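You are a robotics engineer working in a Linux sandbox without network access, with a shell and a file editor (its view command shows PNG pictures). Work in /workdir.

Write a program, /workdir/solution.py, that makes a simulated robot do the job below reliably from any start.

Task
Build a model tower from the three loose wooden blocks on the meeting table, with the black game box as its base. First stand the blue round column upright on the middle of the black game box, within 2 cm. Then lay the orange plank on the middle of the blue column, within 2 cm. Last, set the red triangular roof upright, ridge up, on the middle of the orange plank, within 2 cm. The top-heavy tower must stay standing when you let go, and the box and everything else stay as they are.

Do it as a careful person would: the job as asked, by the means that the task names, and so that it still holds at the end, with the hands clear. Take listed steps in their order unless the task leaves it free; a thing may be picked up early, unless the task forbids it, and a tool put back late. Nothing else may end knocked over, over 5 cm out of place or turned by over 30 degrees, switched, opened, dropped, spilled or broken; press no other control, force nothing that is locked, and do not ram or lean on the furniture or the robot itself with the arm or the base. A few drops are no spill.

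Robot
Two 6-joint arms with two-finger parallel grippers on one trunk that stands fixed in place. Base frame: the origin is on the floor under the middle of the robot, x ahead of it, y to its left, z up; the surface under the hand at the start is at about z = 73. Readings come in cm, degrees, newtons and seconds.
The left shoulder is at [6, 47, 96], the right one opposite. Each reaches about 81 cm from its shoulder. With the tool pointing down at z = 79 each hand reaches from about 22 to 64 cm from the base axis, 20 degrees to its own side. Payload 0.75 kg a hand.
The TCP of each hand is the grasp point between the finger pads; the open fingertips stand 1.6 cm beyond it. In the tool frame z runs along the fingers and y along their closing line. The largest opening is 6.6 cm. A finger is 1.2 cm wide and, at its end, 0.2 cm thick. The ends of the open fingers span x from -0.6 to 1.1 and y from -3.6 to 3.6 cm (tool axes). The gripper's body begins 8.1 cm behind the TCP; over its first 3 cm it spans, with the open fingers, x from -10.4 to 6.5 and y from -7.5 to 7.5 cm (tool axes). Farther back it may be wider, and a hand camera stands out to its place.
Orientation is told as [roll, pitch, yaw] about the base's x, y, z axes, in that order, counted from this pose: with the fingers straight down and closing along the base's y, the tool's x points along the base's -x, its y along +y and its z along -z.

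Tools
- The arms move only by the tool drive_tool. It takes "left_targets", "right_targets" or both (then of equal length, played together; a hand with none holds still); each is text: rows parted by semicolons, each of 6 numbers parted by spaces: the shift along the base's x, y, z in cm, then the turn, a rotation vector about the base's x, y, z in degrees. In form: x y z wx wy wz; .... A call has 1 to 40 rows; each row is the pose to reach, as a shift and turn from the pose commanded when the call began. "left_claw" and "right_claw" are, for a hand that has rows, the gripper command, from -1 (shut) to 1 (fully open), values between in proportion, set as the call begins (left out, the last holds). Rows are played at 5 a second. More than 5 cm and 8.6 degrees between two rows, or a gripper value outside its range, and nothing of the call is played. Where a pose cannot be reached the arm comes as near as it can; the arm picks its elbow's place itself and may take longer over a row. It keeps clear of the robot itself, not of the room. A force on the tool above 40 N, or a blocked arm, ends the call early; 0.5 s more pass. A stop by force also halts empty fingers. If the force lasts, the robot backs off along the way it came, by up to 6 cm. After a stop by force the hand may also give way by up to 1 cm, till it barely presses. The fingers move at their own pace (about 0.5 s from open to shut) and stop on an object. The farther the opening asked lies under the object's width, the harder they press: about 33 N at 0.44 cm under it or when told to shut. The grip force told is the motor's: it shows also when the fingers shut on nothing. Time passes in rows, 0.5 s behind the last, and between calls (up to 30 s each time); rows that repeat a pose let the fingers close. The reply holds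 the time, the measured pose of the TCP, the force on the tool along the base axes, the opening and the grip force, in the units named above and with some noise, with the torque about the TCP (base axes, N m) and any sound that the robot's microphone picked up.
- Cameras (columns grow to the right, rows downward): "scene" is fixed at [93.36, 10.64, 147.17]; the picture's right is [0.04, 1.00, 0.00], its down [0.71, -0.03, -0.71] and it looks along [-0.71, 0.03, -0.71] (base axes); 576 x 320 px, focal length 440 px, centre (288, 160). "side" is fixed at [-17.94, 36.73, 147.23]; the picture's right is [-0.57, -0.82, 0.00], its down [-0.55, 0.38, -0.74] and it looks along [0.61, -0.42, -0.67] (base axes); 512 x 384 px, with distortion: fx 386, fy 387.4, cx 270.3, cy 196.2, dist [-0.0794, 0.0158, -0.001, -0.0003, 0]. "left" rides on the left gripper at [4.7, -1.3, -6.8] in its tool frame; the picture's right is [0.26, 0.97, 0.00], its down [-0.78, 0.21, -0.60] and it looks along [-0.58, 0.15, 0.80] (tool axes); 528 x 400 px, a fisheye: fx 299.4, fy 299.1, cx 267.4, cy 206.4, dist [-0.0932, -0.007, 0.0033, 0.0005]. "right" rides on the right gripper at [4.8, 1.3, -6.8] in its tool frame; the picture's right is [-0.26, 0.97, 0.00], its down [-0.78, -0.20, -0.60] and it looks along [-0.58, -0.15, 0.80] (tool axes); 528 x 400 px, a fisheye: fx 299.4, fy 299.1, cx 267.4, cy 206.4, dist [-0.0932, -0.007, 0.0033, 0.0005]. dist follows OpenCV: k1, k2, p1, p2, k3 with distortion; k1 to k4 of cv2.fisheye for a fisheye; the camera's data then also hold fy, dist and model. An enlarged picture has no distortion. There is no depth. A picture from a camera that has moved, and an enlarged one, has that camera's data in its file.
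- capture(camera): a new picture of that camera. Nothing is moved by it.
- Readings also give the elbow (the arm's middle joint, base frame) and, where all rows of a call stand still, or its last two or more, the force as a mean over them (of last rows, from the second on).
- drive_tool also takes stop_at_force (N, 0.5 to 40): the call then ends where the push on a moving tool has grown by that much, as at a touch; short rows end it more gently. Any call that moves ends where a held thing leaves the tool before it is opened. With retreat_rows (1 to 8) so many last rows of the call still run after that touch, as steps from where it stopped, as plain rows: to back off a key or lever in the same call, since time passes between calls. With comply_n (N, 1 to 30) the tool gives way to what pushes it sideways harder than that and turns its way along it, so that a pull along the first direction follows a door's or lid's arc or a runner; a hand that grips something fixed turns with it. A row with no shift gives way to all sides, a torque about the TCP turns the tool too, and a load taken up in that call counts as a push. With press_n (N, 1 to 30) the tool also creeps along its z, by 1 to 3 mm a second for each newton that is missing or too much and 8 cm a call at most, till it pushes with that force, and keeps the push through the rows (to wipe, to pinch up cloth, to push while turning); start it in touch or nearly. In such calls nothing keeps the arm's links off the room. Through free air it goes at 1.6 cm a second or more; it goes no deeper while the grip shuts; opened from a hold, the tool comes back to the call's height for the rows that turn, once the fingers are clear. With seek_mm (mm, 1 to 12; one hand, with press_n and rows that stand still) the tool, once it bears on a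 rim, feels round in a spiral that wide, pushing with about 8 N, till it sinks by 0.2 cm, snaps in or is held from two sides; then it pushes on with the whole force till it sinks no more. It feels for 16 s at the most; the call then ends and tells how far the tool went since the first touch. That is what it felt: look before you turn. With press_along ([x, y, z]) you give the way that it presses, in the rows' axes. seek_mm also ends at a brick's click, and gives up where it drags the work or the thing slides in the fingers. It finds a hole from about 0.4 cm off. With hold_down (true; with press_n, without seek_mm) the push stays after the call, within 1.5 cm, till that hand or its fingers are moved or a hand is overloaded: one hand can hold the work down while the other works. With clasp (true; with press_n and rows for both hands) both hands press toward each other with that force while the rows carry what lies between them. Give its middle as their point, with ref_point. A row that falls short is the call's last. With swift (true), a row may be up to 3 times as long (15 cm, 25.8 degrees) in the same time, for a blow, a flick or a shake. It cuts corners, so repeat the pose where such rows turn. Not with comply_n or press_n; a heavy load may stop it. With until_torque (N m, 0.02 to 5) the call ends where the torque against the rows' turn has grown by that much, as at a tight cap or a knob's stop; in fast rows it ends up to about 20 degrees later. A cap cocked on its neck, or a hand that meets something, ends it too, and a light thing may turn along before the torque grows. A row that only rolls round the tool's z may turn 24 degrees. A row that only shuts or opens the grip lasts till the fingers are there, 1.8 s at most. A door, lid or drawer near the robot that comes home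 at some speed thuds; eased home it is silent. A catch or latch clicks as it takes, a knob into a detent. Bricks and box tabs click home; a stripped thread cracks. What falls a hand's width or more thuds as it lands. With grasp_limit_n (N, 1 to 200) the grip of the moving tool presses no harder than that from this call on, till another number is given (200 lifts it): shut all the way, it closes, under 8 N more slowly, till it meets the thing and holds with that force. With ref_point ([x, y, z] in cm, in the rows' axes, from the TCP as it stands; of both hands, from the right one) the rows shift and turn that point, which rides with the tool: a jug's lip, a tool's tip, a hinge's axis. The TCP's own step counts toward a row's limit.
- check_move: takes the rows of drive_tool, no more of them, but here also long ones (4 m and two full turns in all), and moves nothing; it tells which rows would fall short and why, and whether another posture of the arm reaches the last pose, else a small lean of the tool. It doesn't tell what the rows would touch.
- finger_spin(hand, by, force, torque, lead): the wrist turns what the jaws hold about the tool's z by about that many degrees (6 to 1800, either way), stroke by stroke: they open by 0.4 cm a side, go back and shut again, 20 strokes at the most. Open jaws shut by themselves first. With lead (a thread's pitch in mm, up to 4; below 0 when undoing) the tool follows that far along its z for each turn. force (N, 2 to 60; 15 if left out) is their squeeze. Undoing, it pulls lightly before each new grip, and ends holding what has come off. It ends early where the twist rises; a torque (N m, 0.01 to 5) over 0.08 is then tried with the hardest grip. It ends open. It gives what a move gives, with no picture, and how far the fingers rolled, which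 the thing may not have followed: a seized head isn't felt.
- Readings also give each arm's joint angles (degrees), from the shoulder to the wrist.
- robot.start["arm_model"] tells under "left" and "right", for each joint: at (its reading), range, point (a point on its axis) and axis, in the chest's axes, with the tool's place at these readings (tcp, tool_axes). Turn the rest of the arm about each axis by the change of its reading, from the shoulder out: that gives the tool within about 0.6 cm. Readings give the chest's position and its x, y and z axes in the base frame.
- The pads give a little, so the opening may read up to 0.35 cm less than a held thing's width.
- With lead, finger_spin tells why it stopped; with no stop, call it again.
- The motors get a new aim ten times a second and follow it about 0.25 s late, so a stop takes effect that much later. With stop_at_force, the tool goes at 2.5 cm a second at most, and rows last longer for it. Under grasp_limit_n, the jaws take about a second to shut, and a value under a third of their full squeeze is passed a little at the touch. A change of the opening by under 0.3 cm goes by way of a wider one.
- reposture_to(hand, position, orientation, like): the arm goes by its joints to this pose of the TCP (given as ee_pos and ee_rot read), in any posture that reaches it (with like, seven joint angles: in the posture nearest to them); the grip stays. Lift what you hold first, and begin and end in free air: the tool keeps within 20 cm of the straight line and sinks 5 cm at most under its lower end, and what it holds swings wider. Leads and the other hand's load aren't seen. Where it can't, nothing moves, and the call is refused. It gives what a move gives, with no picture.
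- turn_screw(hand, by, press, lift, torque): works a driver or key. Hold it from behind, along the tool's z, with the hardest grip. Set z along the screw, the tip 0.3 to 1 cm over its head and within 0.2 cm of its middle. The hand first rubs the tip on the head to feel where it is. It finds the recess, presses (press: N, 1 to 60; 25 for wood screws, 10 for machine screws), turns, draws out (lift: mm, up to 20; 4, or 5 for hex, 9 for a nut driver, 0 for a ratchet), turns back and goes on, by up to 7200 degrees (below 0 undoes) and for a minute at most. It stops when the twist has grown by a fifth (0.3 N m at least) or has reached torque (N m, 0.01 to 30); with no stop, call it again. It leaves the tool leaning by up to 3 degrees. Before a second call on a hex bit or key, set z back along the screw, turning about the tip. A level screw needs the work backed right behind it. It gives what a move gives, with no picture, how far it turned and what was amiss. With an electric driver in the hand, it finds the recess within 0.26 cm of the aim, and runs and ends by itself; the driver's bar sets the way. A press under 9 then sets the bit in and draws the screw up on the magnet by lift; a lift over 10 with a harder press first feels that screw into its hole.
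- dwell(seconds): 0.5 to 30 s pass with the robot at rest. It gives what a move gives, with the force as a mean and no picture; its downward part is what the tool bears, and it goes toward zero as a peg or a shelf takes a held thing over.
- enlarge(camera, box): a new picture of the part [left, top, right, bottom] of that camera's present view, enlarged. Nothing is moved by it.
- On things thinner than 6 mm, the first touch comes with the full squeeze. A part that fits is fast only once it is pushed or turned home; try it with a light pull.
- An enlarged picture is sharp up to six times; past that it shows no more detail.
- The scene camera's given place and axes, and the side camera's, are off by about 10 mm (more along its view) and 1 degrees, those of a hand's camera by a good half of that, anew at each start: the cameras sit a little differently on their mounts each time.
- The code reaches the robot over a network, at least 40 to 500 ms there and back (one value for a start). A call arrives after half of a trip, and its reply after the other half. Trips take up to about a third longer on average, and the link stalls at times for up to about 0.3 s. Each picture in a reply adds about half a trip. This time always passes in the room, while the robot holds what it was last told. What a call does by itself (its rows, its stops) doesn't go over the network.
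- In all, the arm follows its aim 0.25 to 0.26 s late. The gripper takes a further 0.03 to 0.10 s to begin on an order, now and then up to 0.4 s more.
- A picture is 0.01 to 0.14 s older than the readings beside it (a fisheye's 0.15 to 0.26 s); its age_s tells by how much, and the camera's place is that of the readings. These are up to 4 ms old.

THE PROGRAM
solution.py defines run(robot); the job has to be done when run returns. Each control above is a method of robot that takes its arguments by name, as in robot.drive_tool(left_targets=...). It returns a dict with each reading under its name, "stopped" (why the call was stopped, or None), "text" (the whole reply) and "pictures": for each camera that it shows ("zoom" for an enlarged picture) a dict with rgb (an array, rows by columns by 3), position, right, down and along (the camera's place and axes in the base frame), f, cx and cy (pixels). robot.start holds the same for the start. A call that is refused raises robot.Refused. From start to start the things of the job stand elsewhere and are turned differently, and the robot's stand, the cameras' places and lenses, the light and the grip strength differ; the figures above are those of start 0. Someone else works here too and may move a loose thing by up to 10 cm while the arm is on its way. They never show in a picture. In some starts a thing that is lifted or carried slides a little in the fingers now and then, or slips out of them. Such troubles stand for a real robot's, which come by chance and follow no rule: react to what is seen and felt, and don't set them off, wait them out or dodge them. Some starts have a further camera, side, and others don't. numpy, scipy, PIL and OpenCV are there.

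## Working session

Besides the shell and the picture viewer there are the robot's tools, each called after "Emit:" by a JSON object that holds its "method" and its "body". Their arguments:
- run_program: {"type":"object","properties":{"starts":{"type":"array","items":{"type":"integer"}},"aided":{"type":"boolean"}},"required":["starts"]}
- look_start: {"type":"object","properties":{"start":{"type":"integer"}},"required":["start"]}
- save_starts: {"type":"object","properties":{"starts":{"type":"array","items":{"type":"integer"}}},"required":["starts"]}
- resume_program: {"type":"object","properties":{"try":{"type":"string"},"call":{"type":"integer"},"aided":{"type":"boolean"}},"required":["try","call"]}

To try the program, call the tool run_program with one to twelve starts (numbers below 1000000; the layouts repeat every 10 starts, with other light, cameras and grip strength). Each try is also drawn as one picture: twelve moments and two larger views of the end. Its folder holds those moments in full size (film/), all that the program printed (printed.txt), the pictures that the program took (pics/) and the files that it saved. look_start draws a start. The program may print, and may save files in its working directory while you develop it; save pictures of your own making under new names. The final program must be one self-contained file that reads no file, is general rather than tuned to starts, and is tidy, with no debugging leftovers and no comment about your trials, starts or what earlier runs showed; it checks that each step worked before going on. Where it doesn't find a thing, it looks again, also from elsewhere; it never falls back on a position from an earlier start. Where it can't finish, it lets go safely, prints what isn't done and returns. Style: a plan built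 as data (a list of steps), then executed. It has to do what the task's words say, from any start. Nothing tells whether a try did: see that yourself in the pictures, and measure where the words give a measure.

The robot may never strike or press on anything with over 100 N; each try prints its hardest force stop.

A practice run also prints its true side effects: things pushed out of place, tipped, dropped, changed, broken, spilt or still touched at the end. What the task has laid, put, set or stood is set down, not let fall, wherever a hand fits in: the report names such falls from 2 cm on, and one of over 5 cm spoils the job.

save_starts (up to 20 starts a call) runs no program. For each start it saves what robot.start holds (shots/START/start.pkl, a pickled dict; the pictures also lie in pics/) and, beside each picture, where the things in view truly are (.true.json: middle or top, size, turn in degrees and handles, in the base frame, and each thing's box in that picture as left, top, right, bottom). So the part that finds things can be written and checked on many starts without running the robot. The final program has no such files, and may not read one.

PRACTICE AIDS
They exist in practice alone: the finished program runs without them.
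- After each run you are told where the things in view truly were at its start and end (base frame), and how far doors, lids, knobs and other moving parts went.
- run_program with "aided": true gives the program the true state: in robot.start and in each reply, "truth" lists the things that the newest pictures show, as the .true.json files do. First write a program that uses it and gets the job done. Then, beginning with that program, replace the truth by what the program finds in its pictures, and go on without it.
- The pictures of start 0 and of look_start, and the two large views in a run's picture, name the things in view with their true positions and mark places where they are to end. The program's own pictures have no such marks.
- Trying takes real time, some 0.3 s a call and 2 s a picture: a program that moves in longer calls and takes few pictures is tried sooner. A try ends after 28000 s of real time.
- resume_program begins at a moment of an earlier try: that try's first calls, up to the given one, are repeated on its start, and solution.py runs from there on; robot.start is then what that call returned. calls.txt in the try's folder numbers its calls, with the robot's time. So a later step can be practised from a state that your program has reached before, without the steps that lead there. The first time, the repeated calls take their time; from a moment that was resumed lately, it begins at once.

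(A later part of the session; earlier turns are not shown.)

```bash
cd /workdir; ls; cat mk.sh; wc -l src/*.py; diff -r src_v5 src | head -400
```

```text
a.txt
all_src.py
all_src5.py
b.txt
cams.pkl
cand.pkl
dev.py
dev5.py
dev_lid.py
ed.py
final_v5_backup.txt
held.pkl
held.sh
lib_dev.py
mk.sh
mk_held.py
o2.txt
pics
rooms0.pkl
rooms106.pkl
rooms20.pkl
rooms30.pkl
rooms_new0.pkl
runs
shots
solution.py
src
src_v0
src_v1
src_v2
src_v3
src_v4
src_v5
start0
t_a.py
t_al.py
t_b.py
t_blk.py
t_blk2.py
t_blk3.py
t_calls.py
t_col.py
t_err.py
t_find.py
t_fing.py
t_held.py
t_held2.py
t_held_seq.py
t_held_show.py
t_insp.py
t_joint.py
t_lead.py
t_lid.py
t_load.py
t_looks.py
t_map.py
t_mc.py
t_mc2.py
t_mc3.py
t_mc4.py
t_mc5.py
t_merit.py
t_merit2.py
t_park.py
t_plan.py
t_plan5.py
t_plate.py
t_room.py
t_route.py
t_show.py
t_sl.py
t_start.py
t_start_noside.py
t_tab.py
t_tab2.py
t_tmp.py
t_touch.py
t_tumble.py
t_wall.py
t_wall2.py
t_wood.py
view
#!/bin/bash
cd /workdir; if [ "$1" = final ]; then cat src/p[0-9]*.py > solution.py; else cat src/p[0-9]*.py src/rec.py > solution.py; fi; python -c "import solution" && wc -l solution.py
    31 src/base0.py
    34 src/exp1.py
    17 src/exp_grips.py
    30 src/exp_slide.py
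    40 src/exp_swing.py
    20 src/exp_swing2.py
    13 src/force_slide.py
    31 src/mess.py
     5 src/noside.py
   248 src/p1_geom.py
   229 src/p2_lid.py
    48 src/p3_fingers.py
   277 src/p4_blocks.py
    64 src/p5_room.py
   248 src/p6_arm.py
   257 src/p7_plan.py
   423 src/p8_job.py
    80 src/rec.py
  2095 total
Only in src: exp_grips.py
Only in src: exp_slide.py
Only in src: exp_swing.py
Only in src: exp_swing2.py
diff -r src_v5/p1_geom.py src/p1_geom.py
12c12
< from dataclasses import dataclass
---
> from dataclasses import dataclass, replace
18c18,19
< from scipy.ndimage import distance_transform_edt, gaussian_filter, gaussian_filter1d, map_coordinates
---
> from scipy.ndimage import (binary_fill_holes, distance_transform_edt, gaussian_filter, gaussian_filter1d,
>                            map_coordinates)
44a46,53
> 
> 
> class Blocked(Trouble):
>     """A hand has been stopped in some pose."""
> 
>     def __init__(self, hand, reason):
>         super().__init__(f"the {hand.side} arm was stopped: {reason}")
>         self.tool = hand.pose
diff -r src_v5/p5_room.py src/p5_room.py
21a22
>         bare = distance_transform_edt(bare) > max(0, 3 * view.play(np.r_[WORK_MIDDLE, TABLE_Z]) - 30)
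27c28
<         self.wood |= on_ground & wood[row, column][..., 0]
---
>         self.wood |= on_ground & (wood & bare)[row, column][..., 0]
39c40,41
<         return map_coordinates(self.wood, ((points - self.LOW) / self.CELL)[:, :2].T, order=0)
---
>         index = ((points - self.LOW) / self.CELL)[:, :2].T
>         return map_coordinates(binary_fill_holes(self.wood), index, order=0)
51c53
<         """The pixels that show the table's wood, those that show table or floor, and all but greys."""
---
>         """The pixels in the colour of the table's wood, those that show table or floor, and all but greys."""
60,61c62
<         bare = on_table[parts] & (parts > 0)
<         return wood & bare, bare, abs(red - blue) > 0.2 * (red + 20)
---
>         return wood, on_table[parts] & (parts > 0), abs(red - blue) > 0.2 * (red + 20)
diff -r src_v5/p6_arm.py src/p6_arm.py
8d7
< LEADS = (-1.2, -1.2, -1, -4, -4, -4), (1.2, 1.2, 3, 4, 4, 4)    # least and most by which it trails at rest
14,15c13,14
< FINGER_BODY = np.array([[-0.14, 0.3, 1.63], [0.87, 0.3, 1.63], [-1.0, 0.3, -0.7], [1.3, 1.3, -0.7],
<                         [-1.8, 0.5, -3.0], [1.8, 2.3, -3.0], [-3.0, 0.8, -5.5], [3.0, 3.1, -5.5]])
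---
> OPEN_FINGERS = np.linspace(cuboid((-0.14, 0.36, 0.87), (-3.6, -3.3, 3.3, 3.6), (1.63,)),
>                            cuboid((-2.8, 0, 2.6), (-6.5, -4.1, 4.1, 6.5), (-5.5,)), 9).reshape(-1, 3)
19c18,21
<     """For poses of a tool: the arm's stretch, the wrist's three angles and points of the forearm."""
---
>     """For poses of a tool: the arm's stretch, its angles and points of the forearm.
> 
>     The angles are the wrist's three, and the upper arm's over the level.
>     """
27c29
<               angle_about(fingers, hinge, poses[..., :3, 1]))
---
>               angle_about(fingers, hinge, poses[..., :3, 1]), 90 - tilt_of(line) + np.degrees(bend[..., 0]))
173a176,179
>             if norm(self.lead[:2]) > 1.5 or self.lead[2] < -1.8:
>                 self._drive(np.outer([0.5, 1], -self.lead))
>                 self.lead = np.zeros(6)
>                 raise Blocked(self, "it lags by more than the joints' friction explains")
194,200d199
<     def wipe(self, shift):
<         """Sinks till it pushes lightly on what is below, keeps that up through a shift, and rises."""
<         shares = np.clip(np.arange(-14, 26) / 24, 0, 1)
<         self._drive(np.outer(shares, np.r_[shift, 0, 0, 0]), press_n=5, press_along=[0, 0, -1])
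<         self._drive(np.outer(range(2, 9, 2), np.r_[UP, 0, 0, 0]))
<         self.lead[2] = SAG
< 
233c232
<         self.lead = np.zeros(6) if reply["stopped"] else np.clip(step_between(self.reading, command), *LEADS)
---
>         self.lead = np.zeros(6) if reply["stopped"] else np.clip(step_between(self.reading, command), -5, 5)
236c235
<             raise Trouble(f"the {self.side} arm was stopped: {reply['stopped']}")
---
>             raise Blocked(self, reply["stopped"])
diff -r src_v5/p7_plan.py src/p7_plan.py
5c5
< AWKWARD = 16.0                          # the cost beyond which a block is rather slid nearer first
---
> AWKWARD = 16.0                          # the cost beyond which a block is rather swung round first
6a7,8
> # in the plank's frame: where a finger pushes on its end, and the point about which it then turns
> SWING = np.array([[-4.6, -0.8, 1.35], [3.1, 10.2, 0.0]])
18c20
<     deed: str                   # to "carry" it, to "slide" it or to "tip over" it
---
>     deed: str                   # to "carry" it, to "swing" it or to "tip over" it
23a26
>     stroke: np.ndarray = None   # the shifts through which a finger pushes it
32a36
>         self.bumps = []                 # poses in which a hand was stopped
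36c40
<         stretch, (roll, pitch, twist), forearm = posture(hand.shoulder, tools)
---
>         stretch, (roll, pitch, twist, lift), forearm = posture(hand.shoulder, tools)
39c43
<                 + excess(abs(twist), 40, 168, 0.8))
---
>                 + excess(abs(twist), 40, 168, 0.8) + excess(lift, 15, 9.2, 5))
42,46c46,50
<         fingers = FINGER_BODY + [0, FULLY_OPEN / 2, 0]
<         fingers = apply(tools, np.vstack([fingers, fingers * [1, -1, 1]]))
<         body = apply(tools, HAND_BODY)
<         extra = excess(self._gap(body, aside), 3.5, 0.8, 2) + excess(self._gap(fingers, aside), 1.5, 0.1, 1.2)
<         danger = self.room.danger_at(np.concatenate([fingers, body], -2)).max(-1)
---
>         fingers, body = apply(tools, OPEN_FINGERS), apply(tools, HAND_BODY)
>         extra = excess(self._gap(body, aside), 3.5, 0.8, 2) + excess(self._gap(fingers, aside), 1.3, 0.1, 4)
>         for bump in self.bumps:
>             extra += excess(norm(body - apply(bump, HAND_BODY)).max(-1), 9, -1, 10)
>         danger = self.room.danger_at(np.concatenate([fingers[..., ::5, :], body], -2)).max(-1)
53c57
<         gap = points[..., 2].min(-1) - TABLE_Z + 0.3        # the fingertips may just reach the table
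---
>         gap = points[..., 2].min(-1) - TABLE_Z + 0.5        # the fingertips may just reach the table
95c99
<             legs += self._slides(block)
---
>             legs += self._swings(block)
123,124c127,128
<     def _slides(self, block):
<         """The ways to slide a flat block, by fingertips on its trailing half, to where it can be gripped."""
---
>     def _swings(self, block):
>         """The ways to turn a flat block so that it can be gripped: an open finger pushes one end round."""
126,128c130
<         choices = list(product((0, 2.3), range(0, 360, 15), (0, 25, 40, 53)))
<         touches = np.array([hand_pose([along, 0, block.height + 2.5], *turn) for along, *turn in choices])
<         before = self._costs(block, frame, touches, False) + [0.5 * along for along, *_ in choices]
---
>         stances = list(product((25, 35, 50), (1, -1), (0, 15, 30, 38, 45, 52)))
130,140c132,148
<         for length, heading in product((5, 10), range(0, 360, 30)) if abs(frame[2, 2]) > 0.9 else ():
<             direction = rot(heading * UP)[:, 0]
<             way = np.array([moved(frame, cm * direction) for cm in range(1, length + 1)])
<             gaps = np.min([other.gap(there, apply(way, block.cores)).min(-1)
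<                            for other, there in self.poses.items() if other is not block], 0)
<             if gaps.min() > 1 and self.room.on_table(apply(way[-1], block.corners)).all():
<                 onward = (self._costs(block, way[-1], grips, False) + grip_cost).min()
<                 onward += RELAY_COST + excess(gaps.mean(), 4, 1, 3)
<                 costs = np.maximum(before, self._costs(block, way[-1], touches, False)) + onward
<                 legs.append(self._leg("slide", block, touches, costs, way[-1]))
<                 legs[-1].grip[1, 3] -= 0.9 * direction @ frame[:3, 1]
---
>         for end, sense, angle in product((0, 180), (-1, 1), (24, 32, 40)) if frame[2, 2] > 0.9 else ():
>             finger, pivot = SWING * [1, sense, 1] @ rot(end * UP).T
>             turns = pose(pivot, rot(np.outer(range(-4, angle + 1, 4), sense * UP))) @ pose(-pivot)
>             way, points = frame @ turns[1:], apply(turns, finger)
>             gap = min(other.gap(there, apply(way, block.cores)).min()
>                       for other, there in self.poses.items() if other is not block)
>             if gap > 0 and self.room.on_table(apply(way[-1], block.corners)).all():
>                 stroke = (points - points[0]) @ frame[:3, :3].T
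>                 touches = np.array([pose(points[0], rot((end - sense * slant) * UP))
>                                     @ hand_pose([FULLY_OPEN / 2, 0, 0], 90 * sense * flip, lean * flip)
>                                     for slant, flip, lean in stances])
>                 tools = np.array([moved(frame @ touches, shift) for shift in stroke[::2]])
>                 costs = np.array([self.approach_cost(hand, tools, block, False) for hand in self.hands])
>                 costs = costs.max(1) + [slant < 30 for slant, *_ in stances] + excess(gap, 3, 0, 2)
>                 costs += (self._costs(block, way[-1], grips, False) + grip_cost).min() + RELAY_COST
>                 leg = self._leg("swing", block, touches, costs[:, None], way[-1])
>                 legs.append(replace(leg, stroke=stroke))
diff -r src_v5/p8_job.py src/p8_job.py
34c34,35
<         for view in views.values():
---
>         steady = [copy(view) for view in views.values()]
>         for view in steady:
40,41c41
<                 frame = find_block(list(views.values()), block, self.poses[BOX], tops, believed,
<                                    self.clues[block])
---
>                 frame = find_block(steady, block, self.poses[BOX], tops, believed, self.clues[block])
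199c199,200
<                 troubles[str(trouble)] += 1
---
>                 kind = str(trouble).split(":")[0]
>                 troubles[kind] += 1
202c203,205
<                 if troubles[str(trouble)] == trouble.most_repeats:
---
>                 if isinstance(trouble, Blocked):
>                     self.planner.bumps.append(trouble.tool)
>                 if troubles[kind] == trouble.most_repeats:
205c208
<                 self.planner.unrest = 3.0 * (troubles[str(trouble)] - 1) / trouble.most_repeats
---
>                 self.planner.unrest = 3.0 * (troubles[kind] - 1) / trouble.most_repeats
257c260
<             {"carry": self.carry, "slide": self.slide, "tip over": self.tip_over}[leg.deed](leg)
---
>             {"carry": self.carry, "swing": self.swing, "tip over": self.tip_over}[leg.deed](leg)
294,295c297,298
<     def slide(self, leg):
<         """Slides a block over the table with a light push of the fingertips on its top."""
---
>     def swing(self, leg):
>         """Pushes one end of a block round with the finger that is next to it, and checks that it turned."""
297,300c300,303
<         start = self.poses[block][:3, 3]
<         hand.shut()
<         hand.wipe((leg.spot[:3, 3] - start) * [1, 1, 0])
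<         self.poses[block] = leg.spot
---
>         frame, self.poses[block] = self.poses[block], leg.spot
>         for shift in leg.stroke[1:]:
>             hand.ease(moved(frame @ leg.grip, shift), tries=0)
>         hand.back_off()
302,303c305,306
<         if block in self.poses and norm((self.poses[block][:3, 3] - start)[:2]) < 2:
<             raise Trouble(f"the {block.name} did not slide along")
---
>         if block in self.poses and abs(self.poses[block][:3, 0] @ frame[:3, 1]) < 0.2:
>             raise Trouble(f"the {block.name} did not swing round")
diff -r src_v5/rec.py src/rec.py
63d62
< wrapm(Hand, 'wipe', lambda h, r, s: say('   wiped', s, apply(h.pose, PINCH), LOG[-2][3][h.side + '_ee_pos'], LOG[-2][3][h.side + '_ft_force']))
```

```bash
cd /workdir; cat src/p6_arm.py src/p7_plan.py
```

```text
# ---------------------------------------------------------------- the arms

PINCH = np.array([0.35, 0.0, 1.1])      # where the fingertips grip, in the tool frame
WRIST = np.array([0.0, 0.0, -20.0])
ARM_LENGTH = 60.6                       # from the shoulder to the wrist
FULLY_OPEN = 6.6
SAG = 2.0                               # how far the tool trails below its command when it rises
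STAND_OFF = pose([1.5, 0, -8.0])        # from a grip to where the hand looks at it, in the tool frame
HAND_BODY = np.vstack([cuboid((-3.5, 0, 3.5), np.linspace(-7.5, 7.5, 6), (-12, -8.1)),
                       cuboid((-10.4, -7), (-3, 0, 3), (-14, -11, -8.1)),
                       cuboid((3.5, 6.2), (-3, 0, 3), (-10, -6.7)),
                       cuboid((-3.5, 3.5), (-3.5, 0, 3.5), (-23, -19, -15.5))])
OPEN_FINGERS = np.linspace(cuboid((-0.14, 0.36, 0.87), (-3.6, -3.3, 3.3, 3.6), (1.63,)),
                           cuboid((-2.8, 0, 2.6), (-6.5, -4.1, 4.1, 6.5), (-5.5,)), 9).reshape(-1, 3)


def posture(shoulder, poses):
    """For poses of a tool: the arm's stretch, its angles and points of the forearm.

    The angles are the wrist's three, and the upper arm's over the level.
    """
    wrist, fingers = apply(poses, WRIST), poses[..., :3, 2]
    line, stretch = unit(wrist - shoulder), norm(wrist - shoulder)
    level = unit(np.cross(UP, line))
    bend = np.arccos(np.minimum(stretch / ARM_LENGTH, 1))[..., None]
    forearm = line * np.cos(bend) + np.cross(level, line) * np.sin(bend)
    hinge = unit(np.cross(forearm, fingers))
    angles = (angle_about(forearm, level, hinge), angle_about(hinge, forearm, fingers),
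              angle_about(fingers, hinge, poses[..., :3, 1]), 90 - tilt_of(line) + np.degrees(bend[..., 0]))
    points = [wrist - back * forearm + 3 * (side * level - UP) for back in (5, 10, 15) for side in (-1, 1)]
    return stretch, angles, np.stack(points, -2)


def hand_pose(pinch, yaw, lean):
    """The tool's pose with the fingertips at a point, facing `yaw` and leaning forward by `lean`."""
    return pose(pinch, rot([0, 0, yaw]) @ rot([0, -lean, 0]) @ FINGERS_DOWN) @ pose(-PINCH)


def blend(start, end, shares, anchor=PINCH, spin=0.0):
    """Poses between two poses; the anchor goes straight, and `spin` adds a full turn either way."""
    yaw = wrap(bearing(end[:3, 1]) - bearing(start[:3, 1])) + spin
    rest = turn_of(rot([0, 0, -yaw]) @ end[:3, :3] @ start[:3, :3].T)
    shares = np.asarray(shares, float)[:, None]
    axes = rot(shares * yaw * UP) @ rot(shares * rest) @ start[:3, :3]
    return pose((1 - shares) * apply(start, anchor) + shares * apply(end, anchor), axes) @ pose(-anchor)


def paced(path, stride, turn):
    """The path in even steps, no longer than `stride` cm and `turn` degrees."""
    steps = np.array([step_between(*pair) for pair in zip(path, path[1:])])
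    ticks = np.r_[0, np.cumsum(np.maximum(norm(steps[:, :3]) / stride, norm(steps[:, 3:]) / turn) + 1e-6)]
    count = int(np.ceil(ticks[-1]))
    places = np.interp(np.linspace(0, ticks[-1], count + 1), ticks, np.arange(len(path)))
    starts = np.minimum(places.astype(int), len(steps) - 1)
    return np.array([moved(path[start], steps[start] * share)
                     for start, share in zip(starts, places - starts)])


class Errors:
    """How a tool lies against its reading: by a lasting part, and one that changes with the posture."""

    LASTING = (0.6, 0.6, 0.3, 2.0, 2.3, 1.2, 4.0)   # a shift; turns about the arm's axes and the tool's z
    PASSING = (0.4, 0.4, 0.35, 1.1, 1.1, 1.1)
    MEMORY = 40.0                                   # the way over which the passing part is forgotten

    def __init__(self, shoulder):
        self.shoulder = shoulder
        self.unknown = doubt_of(self.LASTING + self.PASSING)
        self.values, self.covariance = np.zeros(len(self.unknown)), self.unknown

    def step(self, tool):
        return self._effect(tool) @ self.values

    def doubt(self, tool):
        return self._effect(tool) @ self.covariance @ self._effect(tool).T

    def learn(self, tool, correction, doubt):
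        """Takes in a correction of the tool's pose, and the doubt that remains after it."""
        gain = self.covariance @ self._effect(tool).T @ np.linalg.inv(self.doubt(tool))
        self.values = self.values + gain @ correction
        self.covariance = self.covariance + gain @ (doubt - self.doubt(tool)) @ gain.T

    def fade(self, step):
        """Allows for a move of the tool."""
        way = 0.5 + norm(step[:3]) + 0.3 * norm(step[3:])
        kept = np.repeat([1, np.exp(-way / self.MEMORY)], [len(self.LASTING), len(self.PASSING)])
        self.values = kept * self.values
        self.covariance = np.outer(kept, kept) * self.covariance + (1 - kept ** 2) * self.unknown

    def _effect(self, tool):
        ahead = unit((apply(tool, WRIST) - self.shoulder) * [1, 1, 0])
        axes = np.array([ahead, np.cross(UP, ahead), UP, tool[:3, 2]])
        turns = np.hstack([np.radians(np.cross(axes, 12 * tool[:3, 2])), axes])
        return np.hstack([np.eye(6, 3), turns.T, np.eye(6)])


class Hand:
    """One arm with its gripper and camera. Its poses are true ones, as far as pictures have told."""

    def __init__(self, robot, side):
        self.robot, self.side = robot, side
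        self.sign = 1 if side == "left" else -1
        self.shoulder = np.array([6.0, 47.0 * self.sign, 96.0])
        self.errors = Errors(self.shoulder)
        self.lead = np.zeros(6)         # of the command against the reading
        self.load = None                # the block that it holds
        self.hold = None                # that block's pose in the tool frame
        self.parked = False
        self.reading = np.eye(4)
        self._read(robot.start)
        self.last_view = None
        self.mount = None
        self.mounts = []                # the camera's place as judged from pictures of the open fingers

    @property
    def pose(self):
        return moved(self.reading, self.errors.step(self.reading))

    @property
    def doubt(self):
        return self.errors.doubt(self.reading)

    @property
    def play(self):
        """How far the tool may lie beside where it is believed to."""
        return np.sqrt(np.trace(self.doubt[:2, :2]))

    def learn(self, view):
        """Takes in where a view of its camera has shown the tool to be."""
        correction = step_between(self.reading, view.carrier) - self.errors.step(self.reading)
        self.errors.learn(self.reading, correction, view.doubt)

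    def calibrate(self, picture):
        told = inverse(self.reading) @ told_pose(picture)
        mount, support = fit_mount(picture, told, self.opening)
        self.mounts.append((step_between(told, mount), support ** 8))
        steps, weights = zip(*self.mounts)
        self.mount = moved(told, np.average(steps, 0, np.add(weights, 1e-6)))

    def capture(self):
        self._read(self.robot.dwell(seconds=0.5))
        self._check_load()
        return self.robot.capture(camera=self.side)["pictures"][self.side]

    def view(self, picture, screens):
        view = self.last_view = View(picture, self.pose, self.doubt, self.mount)
        view.screens, view.held = screens, (self.load, self.hold) if self.load else None
        Fingers(self.opening).cover(view)
        return view

    def follow(self, path):
        """Moves along a path through free air, and comes to rest on or a little above its end."""
        path = paced(path, *((1.6, 5.0) if self.load else (2.5, 7.0)))
        start = moved(self.reading, self.lead)
        leads = np.outer(np.linspace(1, 0, len(path)), self.lead * [1, 1, 0, 1, 1, 1]) + [0, 0, SAG, 0, 0, 0]
        commands = [moved(self._as_read(frame), lead) for frame, lead in zip(path, leads)]
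        for first in range(0, len(commands), 24):
            batch = commands[first:first + 24]
            self._drive([step_between(start, command) for command in batch])
            start = batch[-1]
            if norm(self.reading[:3, 3] - start[:3, 3]) > 5:
                raise Trouble(f"the {self.side} arm fell short of its path")

    def ease(self, goal, stride=1.0, tolerance=0.15, tries=3):
        """Closes in on a pose in short steps, each corrected by the readings, unless it has sunk past it."""
        count = int(np.ceil(norm(apply(goal, PINCH) - apply(self.pose, PINCH)) / stride + 1e-6))
        shares = np.minimum(np.arange(count + tries) + 1, count) / count
        for index, stage in enumerate(blend(self.pose, goal, shares)):
            miss = step_between(self.reading, self._as_read(stage))
            if index >= count and (miss[2] > 0.3 or norm(miss[:3]) < tolerance and norm(miss[3:]) < 1.2):
                break
            if norm(miss[:3]) > stride + 5:
                raise Trouble(f"the {self.side} arm does not follow")
            rows = int(max(norm(miss[:3]) / 1.0, norm(miss[3:]) / 3.0)) + 1
            self._drive([miss * (row + 1) / rows for row in range(rows)])
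            if norm(self.lead[:2]) > 1.5 or self.lead[2] < -1.8:
                self._drive(np.outer([0.5, 1], -self.lead))
                self.lead = np.zeros(6)
                raise Blocked(self, "it lags by more than the joints' friction explains")

    def touch_down(self, gap, patience=1.0):
        """Sinks till the held block is felt to rest, and says whether it does.

        Friction holds the arm up as well, so before the gap is closed the command has to go on
        in vain by as much as `patience`.
        """
        floor, pressed = self.reading[2, 3] - gap, 0.0
        while self.reading[2, 3] > floor - 1.4:
            height = self.reading[2, 3]
            step = np.clip(height - floor - 0.1, 0.2, 0.4)
            self._drive([np.r_[-step * UP, 0, 0, 0]])
            sunk = height - self.reading[2, 3]
            pressed = pressed + step - sunk if sunk < step / 2 else 0.0
            if pressed > (patience if self.reading[2, 3] > floor + 0.15 else 0.1):
                if pressed > 0.45:
                    self._drive([np.r_[(pressed - 0.2) * UP, 0, 0, 0]])
                return True
        return False

    def back_off(self):
        self.follow(np.array([self.pose, self.pose @ STAND_OFF]))

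    def shut(self):
        self._drive(np.zeros((5, 6)), claw=-1)

    def take_up(self, block, frame):
        """Notes that it holds a block that lay in this pose; the fingers have squared and centred it."""
        hold = inverse(self.pose) @ frame
        across = hold[:3, 1] * np.sign(hold[1, 1] or 1)
        turn = unit(np.cross(across, [0, 1, 0])) * np.degrees(np.arccos(min(across[1], 1)))
        middle = apply(hold, block.middle) * [1, 0, 1]
        self.load, self.hold = block, pose(middle, rot(turn) @ hold[:3, :3]) @ pose(-block.middle)

    def release(self):
        self.load = self.hold = None
        self._drive(np.zeros((4, 6)), claw=1)

    def _as_read(self, true_pose):
        return moved(true_pose, -self.errors.step(true_pose))

    def _drive(self, rows, claw=None, **order):
        command = moved(moved(self.reading, self.lead), rows[-1])
        order[f"{self.side}_targets"] = "; ".join(" ".join(f"{value:.3f}" for value in row) for row in rows)
        if claw is not None:
            order[f"{self.side}_claw"] = claw
        self.parked = False
        try:
            reply = self.robot.drive_tool(**order)
        except self.robot.Refused as refusal:
            raise Trouble(f"a move was refused: {refusal}") from refusal
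        self._read(reply)
        self.lead = np.zeros(6) if reply["stopped"] else np.clip(step_between(self.reading, command), -5, 5)
        self._check_load()
        if reply["stopped"]:
            raise Blocked(self, reply["stopped"])

    def _check_load(self):
        if self.load and self.opening < 1.5:
            lost, self.load, self.hold = self.load, None, None
            raise Dropped(lost, self.pose[:3, 3])

    def _read(self, reply):
        turn = Rotation.from_euler("xyz", reply[f"{self.side}_ee_rot"], degrees=True).as_matrix()
        before, self.reading = self.reading, pose(reply[f"{self.side}_ee_pos"], turn @ FINGERS_DOWN)
        self.errors.fade(step_between(before, self.reading))
        self.opening = float(reply[f"{self.side}_grip_width"])


# ---------------------------------------------------------------- choosing grips and paths

UNFIT = 100.0                           # the cost of anything that can't be done
RELAY_COST = 4.0                        # of putting a block down on the way and gripping it anew
AWKWARD = 16.0                          # the cost beyond which a block is rather swung round first
HOVER = 4.0                             # how high over its place a block is first held
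# in the plank's frame: where a finger pushes on its end, and the point about which it then turns
SWING = np.array([[-4.6, -0.8, 1.35], [3.1, 10.2, 0.0]])


def excess(value, fine, limit, weight):
    """A cost that grows from nothing at `fine` to `weight` at `limit`, past which it is unfit."""
    share = np.maximum((value - fine) / (limit - fine), 0)
    return weight * share ** 2 + UNFIT * (share > 1)


@dataclass
class Leg:
    """One stage of a block's way to the tower."""
    deed: str                   # to "carry" it, to "swing" it or to "tip over" it
    hand: Hand
    block: Block
    grip: np.ndarray            # the tool in the block's frame as the deed begins
    spot: np.ndarray            # a pose on the table to bring it into, if any
    cost: float
    stroke: np.ndarray = None   # the shifts through which a finger pushes it


class Planner:
    """Weighs poses of a hand by the arm's reach and by their distance from things."""

    def __init__(self, hands, poses, room):
        self.hands, self.poses, self.room = hands, poses, room
        self.unrest = 0.0               # chance in the costs, so that what has failed is tried otherwise
        self.dice = np.random.default_rng(0)
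        self.bumps = []                 # poses in which a hand was stopped

    def cost(self, hand, tools, aside=None, most_danger=np.inf):
        """The cost of each pose of the tool. `aside` is a block that the fingers are meant to reach."""
        stretch, (roll, pitch, twist, lift), forearm = posture(hand.shoulder, tools)
        cost = (excess(stretch, 53.5, 59.5, 4.3) + excess(stretch, 58.3, 59.5, 6) + excess(stretch, 32, 26, 2)
                + excess(abs(roll), 45, 100, 2) + excess(pitch, 30, 14, 2) + excess(pitch, 105, 120, 2)
                + excess(abs(twist), 40, 168, 0.8) + excess(lift, 15, 9.2, 5))
        chosen = cost < UNFIT
        tools = tools[chosen]
        fingers, body = apply(tools, OPEN_FINGERS), apply(tools, HAND_BODY)
        extra = excess(self._gap(body, aside), 3.5, 0.8, 2) + excess(self._gap(fingers, aside), 1.3, 0.1, 4)
        for bump in self.bumps:
            extra += excess(norm(body - apply(bump, HAND_BODY)).max(-1), 9, -1, 10)
        danger = self.room.danger_at(np.concatenate([fingers[..., ::5, :], body], -2)).max(-1)
        extra += 12 * danger ** 1.5 + UNFIT * (danger > most_danger)
        extra += 3 * self.room.danger_at(forearm[chosen]).max(-1) ** 1.5
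        cost[chosen] += extra
        return cost

    def _gap(self, points, aside=None):
        gap = points[..., 2].min(-1) - TABLE_Z + 0.5        # the fingertips may just reach the table
        for block, frame in self.poses.items():
            if block is not aside:
                gap = np.minimum(gap, block.gap(frame, points).min(-1))
        return gap

    def approach_cost(self, hand, tools, block, putting):
        """The cost of taking a block at each pose of the tool, or of putting it down there."""
        cost = np.full(tools.shape[:-2], 3 * UNFIT)
        lean = tilt_of(-tools[..., :3, 2])
        possible = (lean < 56) & (abs(tools[..., 2, 1]) < 0.2)
        tools = tools[possible]
        stages = [tools, tools @ STAND_OFF] + [moved(tools, HOVER * UP)] * putting
        costs = np.array([self.cost(hand, stage, block, 0.85) for stage in stages])
        cost[possible] = 0.6 * costs[0] + 0.4 * costs.max(0) + 0.6 * (lean[possible] / 45) ** 4
        return cost

    def places(self, block, base):
        """The poses of a block on the middle of its base, and the cost of each."""
        middle = apply(self.poses[base], [0, 0, base.height])
        yaws = np.arange(0, 360, 10.0)
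        frames = pose(middle, rot(np.outer(yaws + bearing(self.poses[base][:3, 0]), UP)))
        cost = 1.0 * np.sin(np.radians(yaws)) ** 2 * (base is PLANK)
        return (frames @ block.flips[:, None]).reshape(-1, 4, 4), np.tile(cost, len(block.flips))

    @staticmethod
    def grips(block):
        """Grips across the block's width at every lean, and their costs; square and central is best."""
        skews = [0] if block.round else [0, -12, 12, -22, 22, -32, 32]
        grips, costs = [], []
        for (along, height), skew, lean in product(block.pinches, skews, np.arange(-180, 180, 7.5)):
            if skew == 0 or abs(lean) < 56:
                slant = np.sin(np.radians(2 * lean))        # leaning fingers need more room
                pinch = [along, 0.6 * slant * np.sin(np.radians(skew)), height + 0.2 * abs(slant)]
                grips.append(hand_pose(pinch, skew, lean))
                costs.append(0.8 * along + 0.4 * (skew != 0) + abs(skew) / 9)
        return np.array(grips), np.array(costs)

    def next_leg(self, block, base):
        """The best next thing to do with a block to get it onto its base; with no base, out of the way."""
        legs = self._nudges(block) if block.on_side(self.poses[block]) else self._carries(block, base)
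        if block is PLANK and all(leg.cost > AWKWARD for leg in legs):
            legs += self._swings(block)
        if not any(leg.cost < UNFIT for leg in legs):
            raise Trouble(f"neither hand can get at the {block.name} and take it to its place")
        return min(legs, key=lambda leg: leg.cost)

    def _carries(self, block, base):
        """The carry to the tower; and those to spots of the table, if that may make the rest much easier."""
        grips, grip_cost = self.grips(block)
        takes = self._costs(block, self.poses[block], grips, False) + grip_cost
        legs, puts = [], np.zeros((len(self.hands), len(grips)))
        if base:
            frames, frame_cost = self.places(block, base)
            puts = np.array([self.approach_cost(hand, frames[:, None] @ grips, block, True)
                             for hand in self.hands])
            puts = (puts + frame_cost[:, None]).min(1) + 1.5 * abs(apply(grips, PINCH)[:, 0])
            legs.append(self._leg("carry", block, grips, takes + puts[:, None]))
        if takes.min() < UNFIT and all(leg.cost > RELAY_COST + 1 for leg in legs):
            for spot, tilts in self._table_poses(block):
                level = self._costs(block, spot, grips, True).min(1)
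                onward = (level + grip_cost + puts).min() + RELAY_COST
                legs.append(self._leg("carry", block, grips, takes + level[:, None] + onward, spot))
                for tilt in tilts:
                    tilted = block.tilted(spot, tilt)
                    there = self._costs(block, tilted, grips, True).min(1) + abs(tilt) / 10
                    legs.append(self._leg("carry", block, grips, takes + there[:, None] + onward, tilted))
                    puts = np.minimum(puts, there + onward)
        return legs

    def _swings(self, block):
        """The ways to turn a flat block so that it can be gripped: an open finger pushes one end round."""
        frame, (grips, grip_cost) = self.poses[block], self.grips(block)
        stances = list(product((25, 35, 50), (1, -1), (0, 15, 30, 38, 45, 52)))
        legs = []
        for end, sense, angle in product((0, 180), (-1, 1), (24, 32, 40)) if frame[2, 2] > 0.9 else ():
            finger, pivot = SWING * [1, sense, 1] @ rot(end * UP).T
            turns = pose(pivot, rot(np.outer(range(-4, angle + 1, 4), sense * UP))) @ pose(-pivot)
            way, points = frame @ turns[1:], apply(turns, finger)
            gap = min(other.gap(there, apply(way, block.cores)).min()
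                      for other, there in self.poses.items() if other is not block)
            if gap > 0 and self.room.on_table(apply(way[-1], block.corners)).all():
                stroke = (points - points[0]) @ frame[:3, :3].T
                touches = np.array([pose(points[0], rot((end - sense * slant) * UP))
                                    @ hand_pose([FULLY_OPEN / 2, 0, 0], 90 * sense * flip, lean * flip)
                                    for slant, flip, lean in stances])
                tools = np.array([moved(frame @ touches, shift) for shift in stroke[::2]])
                costs = np.array([self.approach_cost(hand, tools, block, False) for hand in self.hands])
                costs = costs.max(1) + [slant < 30 for slant, *_ in stances] + excess(gap, 3, 0, 2)
                costs += (self._costs(block, way[-1], grips, False) + grip_cost).min() + RELAY_COST
                leg = self._leg("swing", block, touches, costs[:, None], way[-1])
                legs.append(replace(leg, stroke=stroke))
        return legs

    def _nudges(self, block):
        """Where an open finger stands ready to push a block that lies on its side over onto its foot."""
        beside = pose([0, 1.2, block.height + 0.8 - FULLY_OPEN / 2], rot([-90, 0, 0]))
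        grips = beside @ [hand_pose(np.zeros(3), *turn) for turn in product((0, 180), range(-45, 46, 15))]
        return [self._leg("tip over", block, grips, self._costs(block, self.poses[block], grips, False))]

    def _costs(self, block, frame, grips, putting):
        """The costs by hand, by pose that looks like this one, and by grip."""
        tools = block.alike(frame)[:, None] @ grips
        return np.array([self.approach_cost(hand, tools, block, putting) for hand in self.hands])

    def _leg(self, deed, block, grips, costs, spot=None):
        costs = self._stirred(costs)
        side, source, choice = np.unravel_index(np.argmin(costs), costs.shape)
        grip = block.alike(np.eye(4))[source] @ grips[choice]
        return Leg(deed, self.hands[side], block, grip, spot, costs.min())

    def _table_poses(self, block):
        """Poses to put a block down in on the way, each with the tilts from which it may settle into it.

        A tumbled block may have to be turned farther than a wrist allows in one go.
        """
        frame = self.poses[block]
        spots = self.room.spots({other: there for other, there in self.poses.items() if other is not block})
        reach = np.max([norm(spots - hand.shoulder) for hand in self.hands], 0)
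        spots = spots[np.argsort(reach + 0.3 * norm(spots - frame[:3, 3]))[:60]]
        yaws = [0] if block.round else range(0, 180, 30)
        if abs(frame[2, 2]) > 0.9:
            return [(block.resting(0, spot, yaw), []) for spot in spots[::2] for yaw in yaws]
        tilts = [] if block.round else [-60, -40, 40, 60]
        return [(block.resting(rest, spot, yaw), [] if rest else tilts)
                for rest in (0, 1) for spot in spots[::6] for yaw in (range(0, 360, 45) if rest else yaws)]

    def aside(self, block, near):
        """Steady poses for a block that is only to be put down on the table, and the cost of each."""
        choices = product(range(len(block.rests)), self.room.spots(self.poses)[::3], range(0, 360, 30))
        frames = np.array([block.resting(*choice) for choice in choices]).reshape(-1, 4, 4)
        frames = frames[apply(frames, block.middle)[:, 2] < TABLE_Z + 3]
        cost = 0.05 * norm(frames[:, :2, 3] - near[:2]) + 5.0 * (frames[:, 2, 2] < 0.9)
        return (frames @ block.flips[:, None]).reshape(-1, 4, 4), np.tile(cost, len(block.flips))

    def best_place(self, hand, frames, frame_cost=0.0):
        """Of the poses for the block in the hand, the handiest; None if none can be reached."""
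        tools = frames @ inverse(hand.hold)
        yaw = wrap(bearing(tools[:, :3, 1]) - bearing(hand.pose[:3, 1]))
        cost = self.approach_cost(hand, tools, hand.load, True) + frame_cost + 0.3 * abs(yaw) / 180
        return frames[np.argmin(self._stirred(cost))] if np.any(cost < UNFIT) else None

    def vantage(self, hand, base, tool):
        """A pose beside this one from which the hand's camera sees a base past the held block."""
        side = unit(tool[:3, 1] * [1, 1, 0])
        stands = np.array([moved(tool, across * side + ahead * np.cross(side, UP))
                           for across in (-9, -6, 6, 9) for ahead in (-3, 0, 3, 6)])
        view, shown = copy(hand.last_view), []
        for view.carrier in stands:
            shown.append(base.looks(view, self.poses[base])[0])
        way = norm(stands[:, :3, 3] - hand.pose[:3, 3])
        return stands[np.argmin(self._stirred(self.cost(hand, stands) - 4 * np.array(shown) + 0.03 * way))]

    def _stirred(self, cost):
        return cost + self.unrest * self.dice.random(cost.shape)

    def route(self, hand, goal):
        """The best path to a pose: up or back, across at some height, straight or in a bow, and down."""
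        start, shares = hand.pose, np.linspace(0, 1, 25)
        side = np.cross(UP, unit(goal[:3, 3] - start[:3, 3]))
        heights = np.arange(min(apply(start, PINCH)[2], apply(goal, PINCH)[2]), 104, 2.5)
        paths = []
        for back, spin, anchor in product((0, 6), (0, 360, -360), (PINCH, WRIST)):
            direct = blend(start @ pose(-back * UP), goal, shares, anchor, spin)
            if abs(np.diff(posture(hand.shoulder, direct)[1][2])).max() > 180:
                continue
            for bow, height in product((0, -7, 7, -14, 14), heights if len(heights) else [0]):
                across = direct.copy()
                across[:, :3, 3] += bow * np.outer(np.sin(np.pi * shares), side)
                across[:, 2, 3] += np.maximum(0, height - apply(across, PINCH)[:, 2])
                across = self._within_reach(hand, across)
                paths.append(np.concatenate([blend(start, direct[0], [0, 0.5]),
                                             blend(direct[0], across[0], [0, 0.33, 0.67]),
                                             across, blend(across[-1], goal, [0.33, 0.67, 1])]))
        if not paths:
            raise Trouble(f"the {hand.side} wrist can't turn that far")
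        paths = np.array(paths)
        cost = self.cost(hand, paths)
        front = apply(paths, [PINCH + [0, 3.5, 0.5], PINCH + [0, -3.5, 0.5]])
        if hand.load:
            front = apply(paths @ hand.hold, hand.load.cores[::len(hand.load.cores) // 30])
            cost += 12 * self.room.danger_at(front).max(-1) ** 1.5
        cost += excess(self._gap(front), 3.5, -0.5, 8)
        travelled = np.cumsum(norm(np.diff(apply(paths, [PINCH, WRIST]), axis=1)).mean(-1), -1)
        steps = np.diff(travelled, prepend=0)
        set_out = np.logical_or.accumulate(cost[:, 1:] < UNFIT, -1) & (travelled > 3) | (travelled > 10)
        amid = set_out & (travelled < travelled[:, -1:] - 3)
        total = 0.04 * np.sum((cost[:, 1:] + 0.6) * steps, -1) + 0.3 * np.max(cost[:, 1:] * amid, -1)
        best = np.argmin(total)
        if np.max(cost[best, 1:] * amid[best]) >= UNFIT:
            raise Trouble(f"there is no free path for the {hand.side} hand")
        return paths[best]

    @staticmethod
    def _within_reach(hand, tools):
        line = apply(tools, WRIST) - hand.shoulder
        pulled = tools.copy()
        pulled[:, :2, 3] -= np.maximum(0, norm(line) - 58.0)[:, None] * unit(line[:, :2])
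        return pulled
```

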